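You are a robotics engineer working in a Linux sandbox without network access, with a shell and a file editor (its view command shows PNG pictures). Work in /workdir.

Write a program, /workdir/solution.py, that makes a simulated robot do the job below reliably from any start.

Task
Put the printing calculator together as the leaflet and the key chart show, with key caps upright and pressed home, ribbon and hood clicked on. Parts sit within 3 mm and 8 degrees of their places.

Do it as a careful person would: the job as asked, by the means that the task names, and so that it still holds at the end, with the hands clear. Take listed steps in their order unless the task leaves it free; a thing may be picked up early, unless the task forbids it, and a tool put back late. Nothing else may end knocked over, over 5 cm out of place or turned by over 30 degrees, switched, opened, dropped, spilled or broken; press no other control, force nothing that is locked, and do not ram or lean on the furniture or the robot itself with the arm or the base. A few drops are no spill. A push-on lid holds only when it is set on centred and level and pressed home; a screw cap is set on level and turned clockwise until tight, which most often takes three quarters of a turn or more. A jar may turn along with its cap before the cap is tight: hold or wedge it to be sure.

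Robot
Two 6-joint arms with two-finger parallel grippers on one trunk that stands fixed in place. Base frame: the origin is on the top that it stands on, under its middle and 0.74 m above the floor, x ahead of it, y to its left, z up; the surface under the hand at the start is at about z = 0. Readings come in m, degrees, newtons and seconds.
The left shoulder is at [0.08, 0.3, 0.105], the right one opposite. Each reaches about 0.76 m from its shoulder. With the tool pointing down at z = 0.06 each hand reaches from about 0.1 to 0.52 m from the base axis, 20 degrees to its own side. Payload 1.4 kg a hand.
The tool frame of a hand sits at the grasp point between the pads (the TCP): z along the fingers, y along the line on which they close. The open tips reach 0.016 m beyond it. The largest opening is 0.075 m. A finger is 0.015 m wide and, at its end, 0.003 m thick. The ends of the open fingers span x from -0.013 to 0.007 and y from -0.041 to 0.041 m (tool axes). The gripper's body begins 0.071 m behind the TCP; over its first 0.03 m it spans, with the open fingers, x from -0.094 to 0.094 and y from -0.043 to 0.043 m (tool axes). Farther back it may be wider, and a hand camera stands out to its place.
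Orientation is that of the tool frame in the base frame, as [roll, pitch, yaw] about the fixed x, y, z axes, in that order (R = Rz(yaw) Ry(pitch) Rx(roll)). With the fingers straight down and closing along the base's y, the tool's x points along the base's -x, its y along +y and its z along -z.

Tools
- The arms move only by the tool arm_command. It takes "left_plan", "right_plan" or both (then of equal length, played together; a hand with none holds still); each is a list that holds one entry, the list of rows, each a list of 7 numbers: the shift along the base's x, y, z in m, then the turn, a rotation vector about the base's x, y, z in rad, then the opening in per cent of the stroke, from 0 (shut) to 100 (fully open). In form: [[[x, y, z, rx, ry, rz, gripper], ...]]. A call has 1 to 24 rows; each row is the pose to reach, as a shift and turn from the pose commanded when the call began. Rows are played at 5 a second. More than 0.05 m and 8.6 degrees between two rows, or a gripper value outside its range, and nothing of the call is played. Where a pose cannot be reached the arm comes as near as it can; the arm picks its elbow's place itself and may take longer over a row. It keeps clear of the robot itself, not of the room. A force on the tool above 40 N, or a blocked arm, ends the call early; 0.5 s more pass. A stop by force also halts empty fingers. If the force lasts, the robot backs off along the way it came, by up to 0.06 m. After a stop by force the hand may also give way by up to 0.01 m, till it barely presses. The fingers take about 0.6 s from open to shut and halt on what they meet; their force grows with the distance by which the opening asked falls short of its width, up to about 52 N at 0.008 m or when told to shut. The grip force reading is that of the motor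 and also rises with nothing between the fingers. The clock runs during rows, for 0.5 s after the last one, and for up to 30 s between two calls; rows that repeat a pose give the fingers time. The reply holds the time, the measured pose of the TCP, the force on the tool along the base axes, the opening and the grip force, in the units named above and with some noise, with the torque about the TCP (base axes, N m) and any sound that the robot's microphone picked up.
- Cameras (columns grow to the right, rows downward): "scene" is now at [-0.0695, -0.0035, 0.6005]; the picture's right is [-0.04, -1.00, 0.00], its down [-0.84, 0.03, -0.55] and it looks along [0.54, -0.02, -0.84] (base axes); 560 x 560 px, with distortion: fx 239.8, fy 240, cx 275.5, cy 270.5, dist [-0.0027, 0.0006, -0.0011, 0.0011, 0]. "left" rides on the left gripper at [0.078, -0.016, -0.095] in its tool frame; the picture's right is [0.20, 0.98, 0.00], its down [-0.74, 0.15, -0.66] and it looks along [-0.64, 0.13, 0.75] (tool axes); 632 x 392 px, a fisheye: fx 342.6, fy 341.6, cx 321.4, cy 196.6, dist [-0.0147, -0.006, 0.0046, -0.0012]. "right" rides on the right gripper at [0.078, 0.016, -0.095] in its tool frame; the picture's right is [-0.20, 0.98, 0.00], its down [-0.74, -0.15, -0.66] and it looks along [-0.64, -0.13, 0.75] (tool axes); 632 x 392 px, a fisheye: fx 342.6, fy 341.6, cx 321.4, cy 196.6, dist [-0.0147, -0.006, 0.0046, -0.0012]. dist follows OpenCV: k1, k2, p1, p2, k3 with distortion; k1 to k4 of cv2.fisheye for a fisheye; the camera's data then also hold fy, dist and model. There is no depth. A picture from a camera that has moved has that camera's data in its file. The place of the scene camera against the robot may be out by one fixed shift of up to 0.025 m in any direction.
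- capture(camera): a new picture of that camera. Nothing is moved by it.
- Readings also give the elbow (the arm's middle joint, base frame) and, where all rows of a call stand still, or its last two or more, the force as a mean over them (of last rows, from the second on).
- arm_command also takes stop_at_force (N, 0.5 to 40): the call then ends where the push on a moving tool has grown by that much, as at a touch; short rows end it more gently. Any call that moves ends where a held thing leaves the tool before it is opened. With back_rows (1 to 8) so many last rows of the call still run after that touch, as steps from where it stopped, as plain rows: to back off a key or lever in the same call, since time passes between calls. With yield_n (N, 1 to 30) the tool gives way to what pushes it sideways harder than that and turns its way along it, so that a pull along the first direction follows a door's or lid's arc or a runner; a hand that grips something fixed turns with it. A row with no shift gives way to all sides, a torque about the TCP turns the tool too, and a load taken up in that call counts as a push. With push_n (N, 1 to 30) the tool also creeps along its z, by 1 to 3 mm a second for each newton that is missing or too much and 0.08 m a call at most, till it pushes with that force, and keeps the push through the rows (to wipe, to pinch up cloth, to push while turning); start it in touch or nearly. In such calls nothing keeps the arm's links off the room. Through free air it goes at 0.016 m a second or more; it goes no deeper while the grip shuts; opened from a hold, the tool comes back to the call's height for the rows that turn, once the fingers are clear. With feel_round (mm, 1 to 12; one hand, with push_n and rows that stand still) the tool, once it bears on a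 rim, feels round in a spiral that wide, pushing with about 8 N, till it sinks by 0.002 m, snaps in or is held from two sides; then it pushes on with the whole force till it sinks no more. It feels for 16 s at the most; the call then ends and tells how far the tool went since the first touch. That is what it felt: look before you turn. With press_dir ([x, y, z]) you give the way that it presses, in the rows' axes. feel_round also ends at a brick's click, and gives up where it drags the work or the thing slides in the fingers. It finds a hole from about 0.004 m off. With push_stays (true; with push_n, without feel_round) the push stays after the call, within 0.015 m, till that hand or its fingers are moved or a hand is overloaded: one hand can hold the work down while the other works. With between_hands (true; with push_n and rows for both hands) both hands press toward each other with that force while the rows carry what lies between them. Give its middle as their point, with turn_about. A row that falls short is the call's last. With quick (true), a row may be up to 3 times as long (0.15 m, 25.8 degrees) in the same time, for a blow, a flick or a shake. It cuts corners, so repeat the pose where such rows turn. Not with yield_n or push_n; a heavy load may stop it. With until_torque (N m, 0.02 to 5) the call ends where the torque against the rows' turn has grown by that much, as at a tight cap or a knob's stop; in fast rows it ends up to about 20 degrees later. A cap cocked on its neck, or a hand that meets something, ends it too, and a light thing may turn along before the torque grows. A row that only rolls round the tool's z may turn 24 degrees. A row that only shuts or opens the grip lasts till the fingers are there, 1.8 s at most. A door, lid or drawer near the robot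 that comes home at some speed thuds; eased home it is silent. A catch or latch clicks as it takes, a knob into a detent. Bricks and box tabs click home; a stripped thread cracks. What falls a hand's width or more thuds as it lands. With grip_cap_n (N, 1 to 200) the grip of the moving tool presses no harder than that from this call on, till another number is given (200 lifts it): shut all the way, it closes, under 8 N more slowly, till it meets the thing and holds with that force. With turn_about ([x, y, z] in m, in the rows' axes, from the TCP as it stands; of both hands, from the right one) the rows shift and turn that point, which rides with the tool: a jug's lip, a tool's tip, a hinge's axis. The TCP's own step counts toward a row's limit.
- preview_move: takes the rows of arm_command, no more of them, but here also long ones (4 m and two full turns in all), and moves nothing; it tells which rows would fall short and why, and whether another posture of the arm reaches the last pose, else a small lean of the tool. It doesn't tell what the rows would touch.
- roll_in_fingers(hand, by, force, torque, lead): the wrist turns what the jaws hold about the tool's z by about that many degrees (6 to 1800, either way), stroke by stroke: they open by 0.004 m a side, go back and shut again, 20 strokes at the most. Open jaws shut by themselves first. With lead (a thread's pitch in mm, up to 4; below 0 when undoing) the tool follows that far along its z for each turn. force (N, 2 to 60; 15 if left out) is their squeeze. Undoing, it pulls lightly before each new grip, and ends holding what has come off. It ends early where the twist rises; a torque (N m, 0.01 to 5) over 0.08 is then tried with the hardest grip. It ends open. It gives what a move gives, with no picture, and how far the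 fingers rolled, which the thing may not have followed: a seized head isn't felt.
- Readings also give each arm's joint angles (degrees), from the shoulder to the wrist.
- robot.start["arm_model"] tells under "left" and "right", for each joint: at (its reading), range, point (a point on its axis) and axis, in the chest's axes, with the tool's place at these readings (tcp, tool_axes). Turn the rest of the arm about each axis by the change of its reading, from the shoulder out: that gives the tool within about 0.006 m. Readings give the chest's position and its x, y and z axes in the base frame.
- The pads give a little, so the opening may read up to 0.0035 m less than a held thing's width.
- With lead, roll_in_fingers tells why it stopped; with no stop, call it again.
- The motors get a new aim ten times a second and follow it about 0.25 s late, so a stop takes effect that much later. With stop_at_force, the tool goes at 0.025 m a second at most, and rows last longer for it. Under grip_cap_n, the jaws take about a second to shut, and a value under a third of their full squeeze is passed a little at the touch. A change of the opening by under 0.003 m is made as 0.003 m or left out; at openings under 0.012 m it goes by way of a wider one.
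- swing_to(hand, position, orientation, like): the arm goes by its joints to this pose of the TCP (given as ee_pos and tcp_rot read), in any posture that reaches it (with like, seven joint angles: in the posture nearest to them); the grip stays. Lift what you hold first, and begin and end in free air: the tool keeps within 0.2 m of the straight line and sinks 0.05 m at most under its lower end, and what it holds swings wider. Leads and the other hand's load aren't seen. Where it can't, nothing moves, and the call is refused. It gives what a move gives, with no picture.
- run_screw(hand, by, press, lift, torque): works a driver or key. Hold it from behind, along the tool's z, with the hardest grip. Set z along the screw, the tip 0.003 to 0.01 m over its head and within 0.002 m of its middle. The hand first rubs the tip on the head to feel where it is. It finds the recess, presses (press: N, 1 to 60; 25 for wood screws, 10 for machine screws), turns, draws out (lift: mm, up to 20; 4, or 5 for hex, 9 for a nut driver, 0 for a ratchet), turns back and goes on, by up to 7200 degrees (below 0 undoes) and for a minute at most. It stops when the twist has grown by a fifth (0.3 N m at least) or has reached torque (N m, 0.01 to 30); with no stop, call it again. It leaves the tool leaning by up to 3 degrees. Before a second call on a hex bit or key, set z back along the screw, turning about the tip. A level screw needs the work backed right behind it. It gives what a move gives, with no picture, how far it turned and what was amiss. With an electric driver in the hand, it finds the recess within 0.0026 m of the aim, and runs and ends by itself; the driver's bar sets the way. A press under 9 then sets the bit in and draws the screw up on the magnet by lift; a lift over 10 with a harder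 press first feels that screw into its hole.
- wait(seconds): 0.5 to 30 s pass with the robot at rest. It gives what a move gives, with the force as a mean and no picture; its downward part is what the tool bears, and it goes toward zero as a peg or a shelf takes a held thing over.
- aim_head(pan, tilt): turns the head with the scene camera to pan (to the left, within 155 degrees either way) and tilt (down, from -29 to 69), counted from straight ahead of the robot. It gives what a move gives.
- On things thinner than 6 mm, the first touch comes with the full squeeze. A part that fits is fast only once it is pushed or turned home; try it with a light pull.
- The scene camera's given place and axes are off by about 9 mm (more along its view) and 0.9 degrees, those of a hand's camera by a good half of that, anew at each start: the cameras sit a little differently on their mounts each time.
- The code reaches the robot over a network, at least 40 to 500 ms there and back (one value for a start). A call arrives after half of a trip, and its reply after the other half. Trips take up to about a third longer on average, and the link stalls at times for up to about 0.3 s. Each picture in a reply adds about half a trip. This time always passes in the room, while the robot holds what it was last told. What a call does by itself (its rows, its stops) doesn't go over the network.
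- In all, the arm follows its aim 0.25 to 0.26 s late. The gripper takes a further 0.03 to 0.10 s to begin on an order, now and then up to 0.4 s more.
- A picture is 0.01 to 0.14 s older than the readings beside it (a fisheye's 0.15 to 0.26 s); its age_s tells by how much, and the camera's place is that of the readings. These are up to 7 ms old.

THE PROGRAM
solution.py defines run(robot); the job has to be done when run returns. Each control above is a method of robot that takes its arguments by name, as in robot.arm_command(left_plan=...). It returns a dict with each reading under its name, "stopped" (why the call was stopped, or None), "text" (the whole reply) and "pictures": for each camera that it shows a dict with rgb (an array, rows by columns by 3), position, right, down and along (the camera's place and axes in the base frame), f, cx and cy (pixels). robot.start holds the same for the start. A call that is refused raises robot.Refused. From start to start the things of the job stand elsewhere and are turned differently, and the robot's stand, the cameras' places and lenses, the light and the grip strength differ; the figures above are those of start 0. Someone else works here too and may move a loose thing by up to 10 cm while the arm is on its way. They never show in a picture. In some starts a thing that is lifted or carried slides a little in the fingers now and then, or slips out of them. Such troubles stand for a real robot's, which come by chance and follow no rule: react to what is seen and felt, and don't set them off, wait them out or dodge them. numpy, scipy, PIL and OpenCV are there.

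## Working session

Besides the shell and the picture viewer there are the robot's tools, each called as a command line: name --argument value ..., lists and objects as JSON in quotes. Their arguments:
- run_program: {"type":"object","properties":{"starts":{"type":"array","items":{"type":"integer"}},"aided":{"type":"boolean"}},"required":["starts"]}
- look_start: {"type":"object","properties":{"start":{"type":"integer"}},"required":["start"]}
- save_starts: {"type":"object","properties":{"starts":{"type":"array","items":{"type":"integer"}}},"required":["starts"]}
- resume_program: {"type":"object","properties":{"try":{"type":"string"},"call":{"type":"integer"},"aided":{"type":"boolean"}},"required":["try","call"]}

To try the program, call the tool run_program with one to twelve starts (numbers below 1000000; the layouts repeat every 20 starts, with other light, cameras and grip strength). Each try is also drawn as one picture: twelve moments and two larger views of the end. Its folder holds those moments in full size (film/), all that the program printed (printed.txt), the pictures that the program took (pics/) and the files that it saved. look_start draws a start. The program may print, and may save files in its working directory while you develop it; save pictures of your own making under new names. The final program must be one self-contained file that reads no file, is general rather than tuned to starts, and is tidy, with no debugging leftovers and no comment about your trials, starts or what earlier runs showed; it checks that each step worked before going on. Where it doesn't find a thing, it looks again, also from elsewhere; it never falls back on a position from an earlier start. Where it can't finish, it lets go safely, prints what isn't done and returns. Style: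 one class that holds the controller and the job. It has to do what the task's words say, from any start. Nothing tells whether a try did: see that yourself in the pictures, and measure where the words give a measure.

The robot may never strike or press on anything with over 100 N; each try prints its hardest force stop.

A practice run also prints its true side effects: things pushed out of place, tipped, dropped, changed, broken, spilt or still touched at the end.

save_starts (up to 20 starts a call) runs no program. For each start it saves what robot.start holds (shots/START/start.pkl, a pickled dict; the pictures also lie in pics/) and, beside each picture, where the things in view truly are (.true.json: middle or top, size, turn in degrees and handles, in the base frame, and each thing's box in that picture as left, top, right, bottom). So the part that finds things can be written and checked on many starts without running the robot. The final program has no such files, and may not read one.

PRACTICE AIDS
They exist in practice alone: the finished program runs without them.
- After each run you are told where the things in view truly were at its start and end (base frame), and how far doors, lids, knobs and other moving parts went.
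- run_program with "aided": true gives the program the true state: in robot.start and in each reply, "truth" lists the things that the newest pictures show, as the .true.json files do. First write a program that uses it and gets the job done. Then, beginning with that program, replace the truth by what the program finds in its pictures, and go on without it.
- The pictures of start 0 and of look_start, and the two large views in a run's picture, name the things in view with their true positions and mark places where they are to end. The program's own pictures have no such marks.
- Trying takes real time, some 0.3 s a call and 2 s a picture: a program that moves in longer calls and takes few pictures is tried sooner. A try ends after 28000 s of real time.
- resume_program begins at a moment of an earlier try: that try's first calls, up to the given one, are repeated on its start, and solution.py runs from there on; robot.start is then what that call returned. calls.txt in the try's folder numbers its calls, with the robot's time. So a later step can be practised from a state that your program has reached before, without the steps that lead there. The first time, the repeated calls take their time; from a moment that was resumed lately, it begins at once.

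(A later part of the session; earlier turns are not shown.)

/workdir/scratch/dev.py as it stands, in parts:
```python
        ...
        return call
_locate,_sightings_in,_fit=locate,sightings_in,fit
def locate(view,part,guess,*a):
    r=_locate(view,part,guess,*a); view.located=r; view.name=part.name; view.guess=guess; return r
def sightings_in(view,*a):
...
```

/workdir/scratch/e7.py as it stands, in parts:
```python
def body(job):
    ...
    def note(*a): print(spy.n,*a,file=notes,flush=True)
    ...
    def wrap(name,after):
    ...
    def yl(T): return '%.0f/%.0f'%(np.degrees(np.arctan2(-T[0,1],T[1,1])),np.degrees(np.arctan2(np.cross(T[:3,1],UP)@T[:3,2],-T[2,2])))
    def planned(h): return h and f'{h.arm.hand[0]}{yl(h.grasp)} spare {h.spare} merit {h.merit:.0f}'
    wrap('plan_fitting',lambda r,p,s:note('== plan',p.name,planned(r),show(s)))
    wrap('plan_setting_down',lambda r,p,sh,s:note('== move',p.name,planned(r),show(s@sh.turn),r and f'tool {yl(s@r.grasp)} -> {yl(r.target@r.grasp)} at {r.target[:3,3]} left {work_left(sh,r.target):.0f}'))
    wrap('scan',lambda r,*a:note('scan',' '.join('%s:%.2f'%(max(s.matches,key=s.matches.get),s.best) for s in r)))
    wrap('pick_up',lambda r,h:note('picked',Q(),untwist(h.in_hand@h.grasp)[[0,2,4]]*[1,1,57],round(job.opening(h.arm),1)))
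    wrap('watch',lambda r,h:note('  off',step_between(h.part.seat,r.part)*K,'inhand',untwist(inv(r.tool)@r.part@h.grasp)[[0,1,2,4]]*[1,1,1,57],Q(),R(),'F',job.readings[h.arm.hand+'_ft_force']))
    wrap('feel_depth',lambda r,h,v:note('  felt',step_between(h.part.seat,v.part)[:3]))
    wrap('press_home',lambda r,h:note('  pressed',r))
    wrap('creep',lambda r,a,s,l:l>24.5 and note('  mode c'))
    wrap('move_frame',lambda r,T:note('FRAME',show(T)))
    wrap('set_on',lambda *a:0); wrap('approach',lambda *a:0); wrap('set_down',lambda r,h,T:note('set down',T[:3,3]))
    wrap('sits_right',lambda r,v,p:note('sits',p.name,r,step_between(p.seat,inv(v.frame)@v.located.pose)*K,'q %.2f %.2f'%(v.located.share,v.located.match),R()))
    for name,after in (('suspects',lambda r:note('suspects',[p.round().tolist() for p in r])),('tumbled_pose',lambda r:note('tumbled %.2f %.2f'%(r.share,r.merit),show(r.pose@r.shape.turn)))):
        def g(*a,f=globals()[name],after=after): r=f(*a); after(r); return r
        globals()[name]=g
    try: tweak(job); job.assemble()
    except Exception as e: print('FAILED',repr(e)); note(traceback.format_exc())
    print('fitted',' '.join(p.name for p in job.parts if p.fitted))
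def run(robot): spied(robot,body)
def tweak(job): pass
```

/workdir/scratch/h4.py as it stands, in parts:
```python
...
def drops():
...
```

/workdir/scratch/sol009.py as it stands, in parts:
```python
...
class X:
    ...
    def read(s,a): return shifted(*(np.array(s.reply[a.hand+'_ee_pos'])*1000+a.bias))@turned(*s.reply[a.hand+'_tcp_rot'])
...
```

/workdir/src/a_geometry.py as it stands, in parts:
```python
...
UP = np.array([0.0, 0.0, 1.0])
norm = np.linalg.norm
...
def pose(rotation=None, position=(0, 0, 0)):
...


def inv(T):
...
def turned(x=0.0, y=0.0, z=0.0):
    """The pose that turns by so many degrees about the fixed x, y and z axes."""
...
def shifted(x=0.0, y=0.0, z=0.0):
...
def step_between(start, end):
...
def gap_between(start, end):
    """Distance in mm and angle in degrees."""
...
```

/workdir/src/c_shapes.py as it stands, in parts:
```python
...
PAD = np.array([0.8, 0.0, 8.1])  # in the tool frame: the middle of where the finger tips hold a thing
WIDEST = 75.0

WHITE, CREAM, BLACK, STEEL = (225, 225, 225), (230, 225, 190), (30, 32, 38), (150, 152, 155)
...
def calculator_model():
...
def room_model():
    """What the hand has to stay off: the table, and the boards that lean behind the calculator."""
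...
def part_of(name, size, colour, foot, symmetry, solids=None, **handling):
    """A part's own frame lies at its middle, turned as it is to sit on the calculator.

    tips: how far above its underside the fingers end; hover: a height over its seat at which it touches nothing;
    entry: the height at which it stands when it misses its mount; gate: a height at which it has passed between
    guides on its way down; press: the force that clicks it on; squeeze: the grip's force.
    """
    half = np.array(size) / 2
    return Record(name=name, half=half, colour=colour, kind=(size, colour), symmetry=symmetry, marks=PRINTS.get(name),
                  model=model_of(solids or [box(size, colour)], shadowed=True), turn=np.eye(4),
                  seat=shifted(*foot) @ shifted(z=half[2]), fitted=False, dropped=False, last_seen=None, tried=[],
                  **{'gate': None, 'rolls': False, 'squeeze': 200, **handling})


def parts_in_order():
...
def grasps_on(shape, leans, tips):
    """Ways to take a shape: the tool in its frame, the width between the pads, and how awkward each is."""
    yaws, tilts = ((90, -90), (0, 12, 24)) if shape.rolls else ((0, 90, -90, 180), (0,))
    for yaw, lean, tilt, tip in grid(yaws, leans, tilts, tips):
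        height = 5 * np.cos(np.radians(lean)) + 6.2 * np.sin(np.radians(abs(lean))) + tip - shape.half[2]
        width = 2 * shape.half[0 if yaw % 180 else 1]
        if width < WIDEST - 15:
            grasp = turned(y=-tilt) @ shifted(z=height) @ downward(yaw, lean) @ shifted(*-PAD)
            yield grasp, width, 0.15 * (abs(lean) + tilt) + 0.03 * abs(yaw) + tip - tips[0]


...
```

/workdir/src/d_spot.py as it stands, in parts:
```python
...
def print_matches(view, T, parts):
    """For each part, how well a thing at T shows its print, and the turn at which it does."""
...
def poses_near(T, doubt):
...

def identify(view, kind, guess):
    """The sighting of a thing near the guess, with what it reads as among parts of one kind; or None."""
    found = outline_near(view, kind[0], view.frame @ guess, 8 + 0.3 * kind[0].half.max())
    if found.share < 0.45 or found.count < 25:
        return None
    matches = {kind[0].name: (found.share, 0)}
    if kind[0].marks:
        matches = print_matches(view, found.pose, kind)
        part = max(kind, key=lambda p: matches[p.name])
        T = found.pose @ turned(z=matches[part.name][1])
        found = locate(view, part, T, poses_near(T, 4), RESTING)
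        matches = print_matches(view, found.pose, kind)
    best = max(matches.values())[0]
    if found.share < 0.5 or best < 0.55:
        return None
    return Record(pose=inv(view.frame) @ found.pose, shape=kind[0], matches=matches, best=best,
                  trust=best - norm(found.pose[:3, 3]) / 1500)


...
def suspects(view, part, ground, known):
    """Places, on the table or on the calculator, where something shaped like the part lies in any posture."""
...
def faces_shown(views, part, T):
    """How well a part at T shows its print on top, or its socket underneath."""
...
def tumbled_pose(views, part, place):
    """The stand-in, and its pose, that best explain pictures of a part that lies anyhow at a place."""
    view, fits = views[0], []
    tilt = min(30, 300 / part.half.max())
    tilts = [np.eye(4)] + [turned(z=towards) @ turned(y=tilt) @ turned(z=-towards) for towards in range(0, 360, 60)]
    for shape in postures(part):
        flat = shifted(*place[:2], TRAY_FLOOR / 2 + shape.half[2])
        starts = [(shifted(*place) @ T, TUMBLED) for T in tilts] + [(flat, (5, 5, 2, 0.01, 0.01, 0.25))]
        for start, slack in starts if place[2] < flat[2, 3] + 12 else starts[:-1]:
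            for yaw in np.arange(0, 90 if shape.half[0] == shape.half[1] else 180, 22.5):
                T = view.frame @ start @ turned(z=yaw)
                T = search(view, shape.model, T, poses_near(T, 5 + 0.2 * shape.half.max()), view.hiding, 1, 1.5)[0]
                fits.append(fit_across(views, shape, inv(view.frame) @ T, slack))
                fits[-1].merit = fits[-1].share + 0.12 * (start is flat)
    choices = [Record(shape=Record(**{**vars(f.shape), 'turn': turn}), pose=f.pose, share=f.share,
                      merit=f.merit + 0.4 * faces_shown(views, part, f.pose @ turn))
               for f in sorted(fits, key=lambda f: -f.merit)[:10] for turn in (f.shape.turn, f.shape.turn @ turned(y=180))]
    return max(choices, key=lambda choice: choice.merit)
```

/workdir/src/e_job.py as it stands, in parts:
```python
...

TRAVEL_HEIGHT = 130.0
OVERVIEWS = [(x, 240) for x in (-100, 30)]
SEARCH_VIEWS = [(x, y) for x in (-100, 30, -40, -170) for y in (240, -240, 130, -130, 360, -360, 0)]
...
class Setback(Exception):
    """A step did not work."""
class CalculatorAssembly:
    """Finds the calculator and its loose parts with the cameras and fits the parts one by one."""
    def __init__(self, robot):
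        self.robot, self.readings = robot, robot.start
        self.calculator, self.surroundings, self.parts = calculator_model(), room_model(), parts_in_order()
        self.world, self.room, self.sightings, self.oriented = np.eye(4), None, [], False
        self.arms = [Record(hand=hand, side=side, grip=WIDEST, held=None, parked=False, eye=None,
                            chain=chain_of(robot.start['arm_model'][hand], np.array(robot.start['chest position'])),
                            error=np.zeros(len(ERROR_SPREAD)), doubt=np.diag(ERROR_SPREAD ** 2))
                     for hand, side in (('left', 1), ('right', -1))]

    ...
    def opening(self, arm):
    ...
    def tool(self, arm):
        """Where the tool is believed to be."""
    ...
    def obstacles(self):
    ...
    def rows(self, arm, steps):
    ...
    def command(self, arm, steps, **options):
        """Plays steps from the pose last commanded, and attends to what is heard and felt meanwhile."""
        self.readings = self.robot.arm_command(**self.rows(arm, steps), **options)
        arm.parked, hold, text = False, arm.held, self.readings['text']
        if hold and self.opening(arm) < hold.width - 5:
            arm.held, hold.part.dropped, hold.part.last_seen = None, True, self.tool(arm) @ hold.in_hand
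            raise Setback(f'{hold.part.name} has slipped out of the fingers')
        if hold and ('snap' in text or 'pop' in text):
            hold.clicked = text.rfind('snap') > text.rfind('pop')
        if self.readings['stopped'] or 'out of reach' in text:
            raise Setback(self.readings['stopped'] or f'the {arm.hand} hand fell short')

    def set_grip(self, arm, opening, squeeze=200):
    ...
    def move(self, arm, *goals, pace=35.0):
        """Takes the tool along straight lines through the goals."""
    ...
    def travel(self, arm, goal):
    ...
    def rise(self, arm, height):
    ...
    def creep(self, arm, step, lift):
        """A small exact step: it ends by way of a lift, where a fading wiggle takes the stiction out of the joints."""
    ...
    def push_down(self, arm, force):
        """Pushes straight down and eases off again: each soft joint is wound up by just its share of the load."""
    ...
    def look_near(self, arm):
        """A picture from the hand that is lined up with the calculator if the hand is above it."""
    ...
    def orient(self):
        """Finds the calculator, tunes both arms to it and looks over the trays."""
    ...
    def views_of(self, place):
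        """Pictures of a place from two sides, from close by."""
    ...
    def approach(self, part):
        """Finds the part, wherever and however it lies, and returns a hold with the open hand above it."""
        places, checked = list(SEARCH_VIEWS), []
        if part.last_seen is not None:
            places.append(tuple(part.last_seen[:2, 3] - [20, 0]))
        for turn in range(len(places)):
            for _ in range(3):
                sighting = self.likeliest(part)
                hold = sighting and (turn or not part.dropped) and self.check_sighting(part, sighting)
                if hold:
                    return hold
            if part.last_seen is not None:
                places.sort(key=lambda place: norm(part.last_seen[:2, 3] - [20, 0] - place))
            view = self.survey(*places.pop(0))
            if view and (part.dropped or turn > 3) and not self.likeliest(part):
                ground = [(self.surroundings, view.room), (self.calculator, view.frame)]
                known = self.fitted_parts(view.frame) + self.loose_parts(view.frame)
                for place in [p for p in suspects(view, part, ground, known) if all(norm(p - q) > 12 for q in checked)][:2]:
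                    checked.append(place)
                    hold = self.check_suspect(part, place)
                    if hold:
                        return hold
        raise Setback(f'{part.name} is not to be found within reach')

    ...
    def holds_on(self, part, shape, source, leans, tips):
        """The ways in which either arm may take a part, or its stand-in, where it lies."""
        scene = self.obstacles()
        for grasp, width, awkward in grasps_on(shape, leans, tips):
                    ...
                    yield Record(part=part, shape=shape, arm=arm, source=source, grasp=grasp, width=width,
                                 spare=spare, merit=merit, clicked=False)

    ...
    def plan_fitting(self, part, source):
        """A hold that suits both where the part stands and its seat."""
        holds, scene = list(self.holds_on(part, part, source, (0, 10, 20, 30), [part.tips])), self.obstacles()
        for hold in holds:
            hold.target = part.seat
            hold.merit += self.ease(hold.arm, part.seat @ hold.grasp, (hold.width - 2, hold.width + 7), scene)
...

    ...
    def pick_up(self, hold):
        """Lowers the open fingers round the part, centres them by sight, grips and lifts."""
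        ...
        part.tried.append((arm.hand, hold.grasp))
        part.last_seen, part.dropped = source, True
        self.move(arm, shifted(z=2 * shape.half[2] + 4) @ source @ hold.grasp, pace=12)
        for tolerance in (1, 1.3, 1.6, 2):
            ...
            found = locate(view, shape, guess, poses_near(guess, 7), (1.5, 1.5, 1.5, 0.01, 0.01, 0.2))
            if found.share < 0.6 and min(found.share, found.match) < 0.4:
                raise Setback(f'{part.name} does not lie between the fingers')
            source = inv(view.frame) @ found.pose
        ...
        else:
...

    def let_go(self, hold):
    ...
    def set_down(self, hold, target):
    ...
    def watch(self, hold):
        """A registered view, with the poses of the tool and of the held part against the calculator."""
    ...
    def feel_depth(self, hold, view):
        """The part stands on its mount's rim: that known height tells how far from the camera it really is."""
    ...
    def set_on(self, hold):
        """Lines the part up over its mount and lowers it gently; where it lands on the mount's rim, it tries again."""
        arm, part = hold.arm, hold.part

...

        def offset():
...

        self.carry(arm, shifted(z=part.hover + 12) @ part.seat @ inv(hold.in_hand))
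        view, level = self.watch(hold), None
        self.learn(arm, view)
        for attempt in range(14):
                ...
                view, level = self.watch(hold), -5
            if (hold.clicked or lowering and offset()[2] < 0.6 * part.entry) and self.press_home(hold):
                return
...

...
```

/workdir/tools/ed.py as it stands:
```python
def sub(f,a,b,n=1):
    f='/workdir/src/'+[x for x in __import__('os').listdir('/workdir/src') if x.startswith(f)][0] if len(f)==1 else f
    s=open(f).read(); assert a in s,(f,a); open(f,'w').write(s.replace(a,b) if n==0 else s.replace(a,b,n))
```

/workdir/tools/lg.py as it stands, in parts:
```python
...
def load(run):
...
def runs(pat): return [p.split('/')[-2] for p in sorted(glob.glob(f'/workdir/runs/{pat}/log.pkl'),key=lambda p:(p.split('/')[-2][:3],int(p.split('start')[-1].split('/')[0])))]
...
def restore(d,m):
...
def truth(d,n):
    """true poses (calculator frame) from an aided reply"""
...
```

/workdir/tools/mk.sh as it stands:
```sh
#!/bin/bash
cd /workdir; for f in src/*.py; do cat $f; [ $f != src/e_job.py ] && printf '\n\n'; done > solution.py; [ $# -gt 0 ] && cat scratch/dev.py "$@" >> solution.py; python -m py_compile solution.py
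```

```bash
cd /workdir && cp -r src scratch/src019 && python - <<'E'
import sys; sys.path.insert(0,'tools')
from ed import sub
# click is tracked by the job, held or not
sub('e',"""        self.world, self.room, self.sightings, self.oriented = np.eye(4), None, [], False
""","""        self.world, self.room, self.sightings = np.eye(4), None, []
        self.oriented = self.clicked = False
""")
sub('e',"""        self.readings = self.robot.arm_command(**self.rows(arm, steps), **options)
        arm.parked, hold, text = False, arm.held, self.readings['text']
        if hold and self.opening(arm) < hold.width - 5:
            arm.held, hold.part.dropped, hold.part.last_seen = None, True, self.tool(arm) @ hold.in_hand
            raise Setback(f'{hold.part.name} has slipped out of the fingers')
        if hold and ('snap' in text or 'pop' in text):
            hold.clicked = text.rfind('snap') > text.rfind('pop')
""","""        self.readings = self.robot.arm_command(**self.rows(arm, steps), **options)
        arm.parked, hold, text = False, arm.held, self.readings['text']
        if 'snap' in text or 'pop' in text:
            self.clicked = text.rfind('snap') > text.rfind('pop')
        if hold and self.opening(arm) < hold.width - 5:
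            arm.held, hold.part.last_seen = None, self.tool(arm) @ hold.in_hand
            raise Setback(f'{hold.part.name} has slipped out of the fingers')
""")
sub('e',"""spare=spare, merit=merit, clicked=False)""","""spare=spare, merit=merit)""")
sub('e',"""        holds, scene = list(self.holds_on(part, part, source, (0, 10, 20, 30), [part.tips])), self.obstacles()
        for hold in holds:
""","""        holds = list(self.holds_on(part, part, source, (0, 5, 10, 20, 30), [part.tips, part.tips + 2]))
        scene = self.obstacles()
        for hold in holds:
""")
sub('c',"0.03 * abs(yaw) + tip - tips[0]","0.03 * abs(yaw) + tip - tips[0]")
sub('e',"""        part.last_seen, part.dropped = source, True
""","""        part.last_seen, part.disturbed, self.clicked = source, True, False
""")
sub('e',"part.dropped","part.disturbed",0)
sub('c',"dropped=False","disturbed=False")
sub('e',"""            if found.share < 0.6 and min(found.share, found.match) < 0.4:
                raise""","""            if found.share < 0.6 and min(found.share, found.match) < 0.4 or misread(view, shape, found, self.parts):
                raise""")
sub('d','''def identify(view''','''def misread(view, part, found, parts):
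    """Whether a thing that was located as the part plainly shows another print, or the print turned."""
    alike = [other for other in parts if other.kind == part.kind and part.marks]
    return any(match > max(0.6, found.match + 0.1) for match, _ in print_matches(view, found.pose, alike).values())


def identify(view''')
s=open('src/e_job.py').read()
i=s.index("            if (hold.clicked or lowering and offset()[2] < 0.6")
s=s[:i]+'''            if (self.clicked or lowering and offset()[2] < 0.6 * part.entry) and self.press_home(arm, part):
                return
            if lowering and offset()[2] < 0.3 * part.entry:
                stalls += 1
            elif lowering and not part.gate:
                self.feel_depth(hold, view)
            if stalls > 1:
                return
        raise Setback(f'{part.name} does not go onto its mount')

    def press_home(self, arm, part):
        for force in (part.press, part.press + 8) if part.press else ():
            self.push_down(arm, force)
            if self.clicked:
                break
        return self.clicked or not part.press

    def press_with_tips(self, hold):
        """Presses on top of a part that stands on its mount, with the fingers shut."""
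        arm, part = hold.arm, hold.part
        goal = part.seat @ pose(hold.grasp[:3, :3], part.half[2] * UP) @ shifted(*-TIP)
        self.set_grip(arm, 0)
        self.move(arm, shifted(z=12) @ goal, pace=8)
        self.look_near(arm)
        self.creep(arm, step_between(self.tool(arm), shifted(z=-4) @ goal), 20)
        self.press_home(arm, part)
        self.rise(arm, 35)

    def sits_right(self, view, part):
        seat = view.frame @ part.seat
        view = Record(**{**vars(view), 'hiding': [thing for thing in view.hiding if thing[0] is not part.model]})
        found = locate(view, part, seat, poses_near(seat, 4), (3, 3, 1, 0.03, 0.03, 0.1))
        distance, angle = gap_between(seat, found.pose)
        return (found.share + found.match > 0.9 and distance < 3 and angle < 8
                and not misread(view, part, found, self.parts))

    def is_in_place(self, part, views):
        """Whether the part shows on its seat, in these views or else from close by."""
        return (any(self.sits_right(view, part) for view in views)
                or any(self.sits_right(view, part) for view in self.views_of(part.seat[:3, 3])))

    def fit_part(self, hold):
        """Puts the held part on, lets go of it, and makes sure that it has clicked and sits as it should."""
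        part = hold.part
        try:
            self.set_on(hold)
        except Setback:
            if not self.clicked:
                raise
        part.last_seen = part.seat
        self.let_go(hold)
        seated = self.is_in_place(part, [self.look_near(hold.arm)])
        if seated and part.press and not self.clicked:
            self.travel(hold.arm, shifted(z=35) @ part.seat @ hold.grasp)
            self.press_with_tips(hold)
            seated = self.clicked and self.is_in_place(part, [self.look_near(hold.arm)])
        part.fitted = seated

    # ------------------------------------------------------------ the whole job

    def attempt(self, step, *arguments):
        """Takes a step that may fail."""
        try:
            step(*arguments)
        except (Setback, self.robot.Refused) as setback:
            print('setback:', setback)

    def free_hands(self):
        for hold in [arm.held for arm in self.arms if arm.held]:
            self.set_down(hold, hold.source)

    def install(self, part):
        """Fetches the part and fits it; where no hold suits its seat, it is set down in a better posture instead."""
        self.free_hands()
        if not self.oriented:
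            self.orient()
        hold = self.approach(part)
        self.pick_up(hold)
        if hold.target is part.seat:
            self.fit_part(hold)
        else:
            self.set_down(hold, hold.target)

    def inspect(self):
        """Looks the calculator over once more; the ribbon is out of sight under the hood."""
        views = self.views_of(np.array([-50.0, 0.0, 60.0]))
        for part in self.parts[1:]:
            if not self.is_in_place(part, views):
                part.fitted, part.last_seen = False, part.seat

    def fit_all(self):
        for part in self.parts:
            for _ in range(ATTEMPTS):
                if not part.fitted:
                    self.attempt(self.install, part)
            if not part.fitted:
                raise Setback(f'{part.name} could not be fitted')

    def work(self):
        self.fit_all()
        self.attempt(self.inspect)
        self.fit_all()

    def assemble(self):
        self.attempt(self.work)
        self.attempt(self.free_hands)
        for arm in self.arms:
            self.attempt(self.park, arm)
        missing = [part.name for part in self.parts if not part.fitted]
        print('not done, still to be fitted: ' + ' '.join(missing) if missing else 'the calculator is put together')


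def run(robot):
    CalculatorAssembly(robot).assemble()
'''
s=s.replace("view, level = self.watch(hold), None\n","view, level, stalls = self.watch(hold), None, 0\n")
s=s.replace("TRAVEL_HEIGHT = 130.0\n","ATTEMPTS = 12\nTRAVEL_HEIGHT = 130.0\n")
s=s.replace("""                for place in [p for p in suspects(view, part, ground, known) if all(norm(p - q) > 12 for q in checked)][:2]:
""","""                fresh = [p for p in suspects(view, part, ground, known) if all(norm(p - q) > 12 for q in checked)]
                for place in fresh[:2]:
""")
s=s.replace('''"""Lines the part up over its mount and lowers it gently; where it lands on the mount's rim, it tries again."""''','''"""Lines the part up over its mount, lowers it and presses; where it lands on the rim, it tries again."""''')
open('src/e_job.py','w').write(s)
sub('c',"WIDEST = 75.0\n","TIP = np.array([4.0, 0.0, 13.1])  # and where the shut fingers press\nWIDEST = 75.0\n")
sub('scratch/e7.py',"wrap('press_home',lambda r,h:note('  pressed',r))","wrap('press_home',lambda r,a,p:note('  pressed',r)); wrap('press_with_tips',lambda r,h:note('!! tips',job.clicked))")
sub('scratch/e7.py',"""    wrap('sits_right',lambda r,v,p:note('sits',p.name,r,step_between(p.seat,inv(v.frame)@v.located.pose)*K,'q %.2f %.2f'%(v.located.share,v.located.match),R()))""",
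"""    wrap('sits_right',lambda r,v,p:note('seen' if p.fitted else 'sits',p.name,r,step_between(p.seat,inv(v.frame)@LAST[0].pose)*K,'q %.2f %.2f'%(LAST[0].share,LAST[0].match),R()))""")
sub('scratch/e7.py',"""    print('fitted',' '.join(p.name for p in job.parts if p.fitted))\n""","")
sub('scratch/dev.py',"r=_locate(view,part,guess,*a); view.located=r;","r=LAST[0]=_locate(view,part,guess,*a); view.located=r;")
sub('scratch/dev.py',"_locate,_sightings_in,_fit=","LAST=[0]\n_locate,_sightings_in,_fit=")
E
tools/mk.sh scratch/e7.py; awk 'length>120{print FILENAME": "FNR}' src/*.py
cat > scratch/k3.py <<'E'
import sys; sys.path.insert(0,'/workdir/tools')
from lg import *
PL=parts_in_order(); P={p.name:p for p in PL}; n=0; worst=[]
for run in runs('019*')+runs('017*')+runs('015*'):
    d=load(run)
    for m in d['views']:
        if m['by'] in('pick_up','watch') and 'located' in m:
            v=restore(d,m); p=P[m['name']]; f=m['located']; n+=1
            if p.marks:
                M=print_matches(v,f.pose,[o for o in PL if o.kind==p.kind])
                rival=max([(x[0],k) for k,x in M.items() if k!=p.name]+[(0,'')])
                worst.append((round(f.match-rival[0],2),run,m['n'],m['by'],p.name,rival[1],round(f.match,2),round(f.share,2)))
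            if misread(v,p,f,PL): print('alarm',run,m['n'],m['by'],p.name,f.match)
print(n); [print(w) for w in sorted(worst)[:8]]; print(sorted(w[-2] for w in worst)[:20])
E
python scratch/k3.py
```

```text
src/d_spot.py: 217
1314
(np.float32(0.0), '015_start5', 240, 'watch', '8', '6', np.float32(0.81), np.float64(0.86))
(np.float32(0.01), '015_start0', 122, 'watch', '8', '6', np.float32(0.74), np.float64(0.87))
(np.float32(0.01), '015_start5', 238, 'watch', '8', '6', np.float32(0.77), np.float64(1.0))
(np.float32(0.02), '015_start0', 124, 'watch', '8', '6', np.float32(0.79), np.float64(0.87))
(np.float32(0.02), '015_start2', 118, 'watch', '8', '6', np.float32(0.79), np.float64(0.85))
(np.float32(0.02), '017_start4', 130, 'watch', '8', '6', np.float32(0.74), np.float64(1.0))
(np.float32(0.02), '017_start9', 200, 'watch', '8', '6', np.float32(0.87), np.float64(0.72))
(np.float32(0.02), '019_start2', 137, 'watch', '8', '6', np.float32(0.77), np.float64(1.0))
[np.float32(0.15), np.float32(0.43), np.float32(0.54), np.float32(0.58), np.float32(0.59), np.float32(0.6), np.float32(0.67), np.float32(0.69), np.float32(0.7), np.float32(0.7), np.float32(0.71), np.float32(0.71), np.float32(0.71), np.float32(0.71), np.float32(0.71), np.float32(0.71), np.float32(0.71), np.float32(0.72), np.float32(0.72), np.float32(0.72)]
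```

```bash
cd /workdir && python - <<'E'
import sys; sys.path.insert(0,'tools')
from ed import sub
sub('d',"""    choices = [Record(shape=Record(**{**vars(f.shape), 'turn': turn}), pose=f.pose, share=f.share,
                      merit=f.merit + 0.4 * faces_shown(views, part, f.pose @ turn))
               for f in sorted(fits, key=lambda f: -f.merit)[:10] for turn in (f.shape.turn, f.shape.turn @ turned(y=180))]
""","""    choices = [Record(shape=Record(**{**vars(f.shape), 'turn': turn}), pose=f.pose, share=f.share,
                      merit=f.merit + 0.4 * faces_shown(views, part, f.pose @ turn))
               for f in sorted(fits, key=lambda f: -f.merit)[:10]
               for turn in (f.shape.turn, f.shape.turn @ turned(y=180))]
""")
E
tools/mk.sh scratch/e7.py
cat > scratch/k4.py <<'E'
import sys; sys.path.insert(0,'/workdir/tools')
from lg import *
from collections import defaultdict
PL=parts_in_order(); P={p.name:p for p in PL}; M=defaultdict(list)
for run in runs('019*')+runs('017*')+runs('015*'):
    d=load(run); vs=d['views']
    for a,m in zip(vs,vs[1:]):
        if m['by']=='pick_up' and a['by']!='pick_up' and m['name'] in '0123456789' and 'located' in m:
            p=P[m['name']]; src=inv(m['frame'])@m['located'].pose
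            v=restore(d,a); s=min(a.get('fresh',[]),key=lambda s:gap_between(s.pose,src)[0],default=None)
            if s is None: continue
            res=[]
            for v,T in ((v,a['frame']@s.pose),(restore(d,m),m['located'].pose)):
                X=print_matches(v,T,[o for o in PL if o.kind==p.kind]); r=max([(x[0],k) for k,x in X.items() if k!=p.name]+[(0,'')]); res+=[round(float(X[p.name][0]-r[0]),2),r[1]]
            M[p.name].append(res)
for k in sorted(M): print(k,len(M[k]),'hover',sorted((r[0],r[1]) for r in M[k])[:4],'pick',sorted((r[2],r[3]) for r in M[k])[:4])
E
python scratch/k4.py
```

```text
0 10 hover [(0.85, ''), (0.86, ''), (0.87, ''), (0.89, '')] pick [(0.84, ''), (0.86, ''), (0.87, ''), (0.87, '')]
1 12 hover [(0.34, '3'), (0.34, '3'), (0.34, '3'), (0.35, '7')] pick [(0.31, '4'), (0.33, '4'), (0.35, '3'), (0.37, '3')]
2 14 hover [(0.17, '3'), (0.2, '3'), (0.21, '3'), (0.21, '3')] pick [(0.19, '3'), (0.19, '3'), (0.19, '3'), (0.19, '3')]
3 11 hover [(0.26, '2'), (0.27, '2'), (0.27, '2'), (0.27, '2')] pick [(0.24, '2'), (0.26, '2'), (0.28, '1'), (0.28, '2')]
4 14 hover [(0.23, '1'), (0.24, '1'), (0.25, '1'), (0.25, '1')] pick [(0.21, '1'), (0.23, '1'), (0.25, '1'), (0.26, '1')]
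5 14 hover [(0.2, '3'), (0.21, '3'), (0.21, '3'), (0.22, '3')] pick [(0.2, '3'), (0.2, '3'), (0.21, '3'), (0.21, '3')]
6 12 hover [(0.09, '8'), (0.09, '8'), (0.1, '8'), (0.1, '8')] pick [(0.04, '8'), (0.08, '8'), (0.09, '8'), (0.09, '8')]
7 19 hover [(0.27, '2'), (0.28, '2'), (0.28, '2'), (0.28, '2')] pick [(0.21, '2'), (0.23, '2'), (0.26, '2'), (0.27, '2')]
8 19 hover [(0.05, '6'), (0.05, '6'), (0.06, '6'), (0.06, '6')] pick [(0.05, '6'), (0.05, '6'), (0.05, '6'), (0.06, '6')]
9 17 hover [(0.13, '6'), (0.13, '8'), (0.14, '8'), (0.15, '8')] pick [(0.12, '8'), (0.14, '8'), (0.14, '8'), (0.14, '8')]
```

```bash
cd /workdir && cat scratch/h4.py | head -40; cat scratch/p2.py | head -50
```

```text
import sys; sys.path.insert(0,'/workdir/tools')
from lg import *
def drops():
    for run in runs('018*'):
        d=load(run)
        for name,ns,at,tilt,yaw in pickle.load(open(f'runs/{run}/drops.pkl','rb')):
            if 0<at[2]<100: yield d,str(name),[[m for m in d['views'] if m['n']==n][0] for n in ns],at,tilt,yaw
if __name__=='__main__':
    ims=[]
    for d,name,ms,at,tilt,yaw in drops():
        for m in (ms[0],ms[2]):
            v=restore(d,m); c=project(v,apply(v.frame,at)); 
            im=cv2.getRectSubPix(bright(raw(d,m['n'])['rgb']),(80,80),tuple(map(float,c)))[::-1,::-1]
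            ims.append(label(cv2.resize(im,(140,140),interpolation=cv2.INTER_CUBIC),f'{name} {tilt}'))
    mont(ims,10,'scratch/o.png')
def body(job):
    job.orient(); spy=job.spy; rec=[]; P={p.name:p for p in job.parts}; rng=np.random.default_rng(int(spy.start['left_ee_pos'][0]*1e5))
    def true_of(name):
        t0={x['name'].split()[0]:x for x in spy.start['truth']}; o=np.array(t0['ribbon']['centre'][:2])*1000+[10,285]
        for e in spy.log[::-1]:
            for t in e[3].get('truth',[]):
                if NAMES.get(t['name'].split()[0])==name and 'tray' not in t['name']: return np.r_[np.array(t['centre'][:2])*1000-o,np.mean(t['foot_top_z'])*1000],t.get('tilt'),t['yaw']
    for arm in job.arms:
        job.make_way_for(arm); arm.grip=0
        for x,y,z,yaw,lean in ((-60,105,0,0,0),(-60,105,0,0,30),(-10,105,0,-70,20),(90,0,50,0,30),(-150,40,0,0,15)):
            try:
                g=shifted(x,y*arm.side,z)@downward(yaw*arm.side,lean)@shifted(*-FINGER_TIP)
                if job.aim_for(arm,g).room<4: continue
                job.travel(arm,shifted(z=20)@g); job.move(arm,shifted(z=-3)@g,pace=4); R=[dict(job.readings)]
                for k in range(3): job.command(arm,[DOWN*5]+[DOWN*10]*5); R.append(dict(job.readings))
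                job.command(arm,[-DOWN*s for s in (10,20,30,40,50)]); rec.append((arm.hand,R))
            except Setback as e: print(e); job.rise(arm,40)
    pickle.dump(rec,open('stiff.pkl','wb'))
    drops=[]
    names=list(rng.permutation(list('789-456+123T0')))[:9]
    for k,name in enumerate(names):
        part=P[name]
        try:
            arm=job.pick_up(part); hold=arm.held
            if k%3==0: goal=shifted(*rng.uniform(-3,3,2),part.hover+rng.uniform(0,20))@part.seat@inv(hold.in_hand)
            elif k%3==1: goal=shifted(rng.uniform(-90,-10),arm.side*rng.uniform(0,70),130)@downward(0,10)
            else: goal=shifted(rng.uniform(-90,0),arm.side*rng.uniform(100,200),130)@downward(arm.side*-30,15)
            job.travel(arm,goal); arm.held=None; arm.grip=45; job.command(arm,[np.zeros(6)]*2+[np.r_[0,arm.side*5.,5,0,0,0]]*4)
            job.rise(arm,30); job.picture('scene'); at,tilt,yaw=true_of(name); part.fitted=False; ns=[]
            a=job.arms[0 if (job.world@shifted(*at))[1,3]>0 else 1]; job.make_way_for(a)
            for dx,z,vy,grip in ((-20,130,0,0),(-20,130,-70,0),(0,at[2]+50,0,41)):
                g=job.within_reach(a,shifted(at[0],at[1],z)@turned(z=vy*a.side)@shifted(dx)@downward())
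                a.grip=grip; job.travel(a,g); job.look(a); ns.append(spy.n)
            drops.append((name,ns,*true_of(name))); print(drops[-1])
        except Exception as e: print(name,repr(e))
    pickle.dump(drops,open('drops.pkl','wb'))
def run(robot): spied(robot,body)
```

```bash
cd /workdir && cat > scratch/k5.py <<'E'
import sys,time; sys.path.insert(0,'/workdir/tools'); sys.path.insert(0,'/workdir/scratch')
from lg import *
from h4 import drops
from multiprocessing import Pool
PL=parts_in_order(); P={p.name:p for p in PL}; C=calculator_model(); RM=room_model()
D=list(drops())
def one(i):
    d,name,ms,at,tilt,yaw=D[i]; part=P[name]; vs=[]
    for m in ms:
        v=restore(d,m); v.room=v.frame; v.hiding+=[(C,v.frame)]; vs.append(v)
    v=vs[0]; t=time.time()
    T={**truth(d,0),**truth(d,ms[0]['n'])}
    known=[(P[k].model,v.frame@X) for k,X in T.items() if k!=name]
    S=suspects(v,part,[(RM,v.frame),(C,v.frame)],known); t1=time.time()-t
    dist=[round(norm(s-at)) for s in S]; rank=next((k for k,x in enumerate(dist) if x<16),None)
    out=f'{i} {name} at {at.round()} tilt {tilt} yaw {yaw} | n {len(S)} rank {rank} {dist[:5]} t {t1:.0f}'
    if rank is not None:
        t=time.time(); f=tumbled_pose([vs[2],vs[1]],part,S[rank]); X=f.pose@f.shape.turn
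        out+=f' | share {f.share:.2f} err {(X[:3,3]-at).round(1)} tilt {np.degrees(np.arccos(X[2,2])):.0f} t {time.time()-t:.0f}'
    return out
if __name__=='__main__':
    for o in Pool(2).map(one,range(len(D))): print(o)
E
time python scratch/k5.py
```

```text
0 4 at [-32.  50.  51.] tilt 59 yaw -97.0 | n 3 rank 0 [5, 75, 44] t 4 | share 0.92 err [-0.4  0.6  0.7] tilt 122 t 3
1 1 at [-39. 195.  12.] tilt 90 yaw -28.0 | n 6 rank 0 [4, 215, 127, 129, 121] t 4 | share 0.88 err [-0.9  2.5  0.7] tilt 90 t 3
2 5 at [-146.  106.    6.] tilt 180 yaw -77.0 | n 4 rank 0 [2, 84, 198, 79] t 4 | share 0.81 err [-0.4 -0.6  1. ] tilt 180 t 3
3 3 at [ 97. 122.   8.] tilt 90 yaw 13.0 | n 2 rank 0 [4, 88] t 3 | share 0.77 err [-0.7  2.3 -0.2] tilt 90 t 3
4 9 at [ -1. -40.  57.] tilt 113 yaw 54.0 | n 6 rank 1 [73, 4, 54, 44, 76] t 4 | share 0.89 err [0.3 0.6 0.9] tilt 108 t 3
5 + at [-43.   7.  48.] tilt 131 yaw 79.0 | n 2 rank 0 [2, 232] t 4 | share 0.80 err [-0.4 -0.   0.3] tilt 127 t 3
6 3 at [-84.   7.  40.] tilt 90 yaw 86.0 | n 2 rank 0 [2, 53] t 4 | share 0.90 err [-0.2 -1.4  1.1] tilt 88 t 3
7 5 at [-147.   89.    6.] tilt 0 yaw -92.0 | n 8 rank 0 [1, 86, 144, 155, 215] t 4 | share 0.69 err [-0.2 -1.3  0.4] tilt 0 t 3
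8 T at [-104.  271.   12.] tilt 90 yaw -134.0 | n 10 rank 0 [5, 236, 190, 244, 269] t 3 | share 0.79 err [-1.8  3.3 -0.7] tilt 90 t 3
9 8 at [-4.  8. 56.] tilt 70 yaw -122.0 | n 5 rank 0 [4, 210, 85, 95, 90] t 3 | share 0.90 err [0.3 0.9 0.3] tilt 112 t 3
10 - at [-61.  14.  45.] tilt 176 yaw 174.0 | n 4 rank 0 [2, 262, 205, 316] t 3 | share 0.89 err [ 0.6 -0.6 -1.4] tilt 178 t 2
11 2 at [ -69. -207.   12.] tilt 90 yaw -10.0 | n 5 rank 0 [4, 143, 133, 136, 190] t 3 | share 0.93 err [ 2.3 -1.5 -0.4] tilt 91 t 3
12 + at [-33. -63.  48.] tilt 155 yaw -114.0 | n 3 rank 0 [4, 190, 263] t 3 | share 0.90 err [ 0.8  0.6 -1.1] tilt 155 t 3
13 9 at [-40. 110.   6.] tilt 180 yaw 40.0 | n 5 rank 0 [3, 105, 182, 76, 177] t 4 | share 0.79 err [-0.1  1.6 -0.8] tilt 180 t 3
14 6 at [ -85. -162.   10.] tilt 0 yaw -61.0 | n 8 rank 0 [6, 158, 232, 114, 126] t 3 | share 0.76 err [ 2.3 -1.1 -1.6] tilt 0 t 2
15 - at [-52. -27.  46.] tilt 90 yaw -137.0 | n 5 rank 0 [1, 202, 211, 354, 242] t 3 | share 0.90 err [-0.2 -0.3  0.7] tilt 88 t 3
16 9 at [-43.  52.  52.] tilt 0 yaw -91.0 | n 2 rank 0 [5, 134] t 3 | share 0.74 err [-0.7  0.7  0.4] tilt 1 t 3
17 1 at [  7. 102.   8.] tilt 90 yaw 45.0 | n 2 rank 0 [3, 178] t 3 | share 0.82 err [-0.6  2.9 -0.3] tilt 90 t 3
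18 5 at [-40.   7.  49.] tilt 90 yaw -165.0 | n 5 rank 1 [66, 3, 218, 61, 40] t 3 | share 0.89 err [ 0.4 -0.2  0.9] tilt 84 t 3
19 8 at [-50. -32.  44.] tilt 180 yaw -43.0 | n 4 rank 0 [2, 90, 109, 35] t 3 | share 0.72 err [ 0.2 -0.9  0.4] tilt 175 t 3
20 6 at [ 35. -93.   8.] tilt 90 yaw -138.0 | n 5 rank 0 [9, 176, 67, 115, 141] t 3 | share 0.75 err [ 0.4 -0.9  0.4] tilt 90 t 3
21 6 at [-43. -24.  46.] tilt 90 yaw -82.0 | n 5 rank 0 [4, 233, 103, 112, 47] t 3 | share 0.88 err [-0.5  0.9  0.3] tilt 91 t 2
22 3 at [-224.  -48.    6.] tilt 180 yaw 123.0 | n 5 rank 0 [4, 153, 195, 168, 100] t 3 | share 0.83 err [-0.6  3.7 -0.2] tilt 180 t 3
23 1 at [-31. 104.   6.] tilt 0 yaw 143.0 | n 4 rank 0 [4, 55, 170, 178] t 3 | share 0.75 err [-0.8  0.6 -0.7] tilt 0 t 3
24 2 at [-72.  19.  49.] tilt 23 yaw -92.0 | n 2 rank 0 [7, 43] t 3 | share 0.89 err [ 0.4 -1.1 -1.8] tilt 22 t 3
25 5 at [ 37. 160.  10.] tilt 180 yaw 55.0 | n 4 rank 0 [4, 105, 118, 106] t 3 | share 0.72 err [-1.3  1.1 -1.3] tilt 180 t 3
26 - at [-15. -28.  52.] tilt 90 yaw -169.0 | n 6 rank 1 [302, 5, 215, 146, 166] t 3 | share 0.66 err [ 1.5  0.1 -1.8] tilt 177 t 3
27 8 at [-43. -36.  46.] tilt 90 yaw 28.0 | n 5 rank 0 [2, 246, 147, 54, 130] t 3 | share 0.88 err [-0.2 -0.3 -0.1] tilt 85 t 3
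28 4 at [-59. 142.  10.] tilt 180 yaw 130.0 | n 6 rank 0 [4, 88, 226, 78, 79] t 3 | share 0.85 err [-0.3  1.1 -1.5] tilt 180 t 3
real	1m38.577s
user	2m56.370s
sys	0m0.839s
```

```bash
cd /workdir && cat > scratch/slip.py <<'E'
SLIPS=None
def tweak(job):
    spy=job.spy; rng=np.random.default_rng(int(spy.start['left_ee_pos'][0]*1e5)+SALT)
    todo=list(SLIPS or rng.choice(list('789-456+123T0'),3,replace=False)); command=job.command
    plan={str(n):(rng.choice(['carry','carry','creep']),rng.uniform(0.2,1)) for n in todo}
    def slipping(arm,steps,**k):
        h=arm.held; by=[f.name for f in traceback.extract_stack()]
        if h and h.part.name in plan and plan[h.part.name][0] in by:
            where,share=plan.pop(h.part.name); steps=steps[:max(1,int(len(steps)*share*(0.6 if where=='creep' else 1)))]
            rows=job.rows(arm,steps+steps[-1:]*3)
            for r in rows[arm.hand+'_plan'][0][-3:]: r[6]=min(100,(h.width+8)/.75)
            spy.arm_command(**rows); spy.note('TWEAK slip',h.part.name,where,round(share,2))
            spy.arm_command(**{arm.hand+'_plan':[[[0,0,.02,0,0,0,min(100,(h.width+8)/.75)]]*2]})
            return command(arm,[np.zeros(6)]*6)
        return command(arm,steps,**k)
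    job.command=slipping
SALT=0
E
tools/mk.sh scratch/e7.py scratch/slip.py
```

```text
(no output)
```

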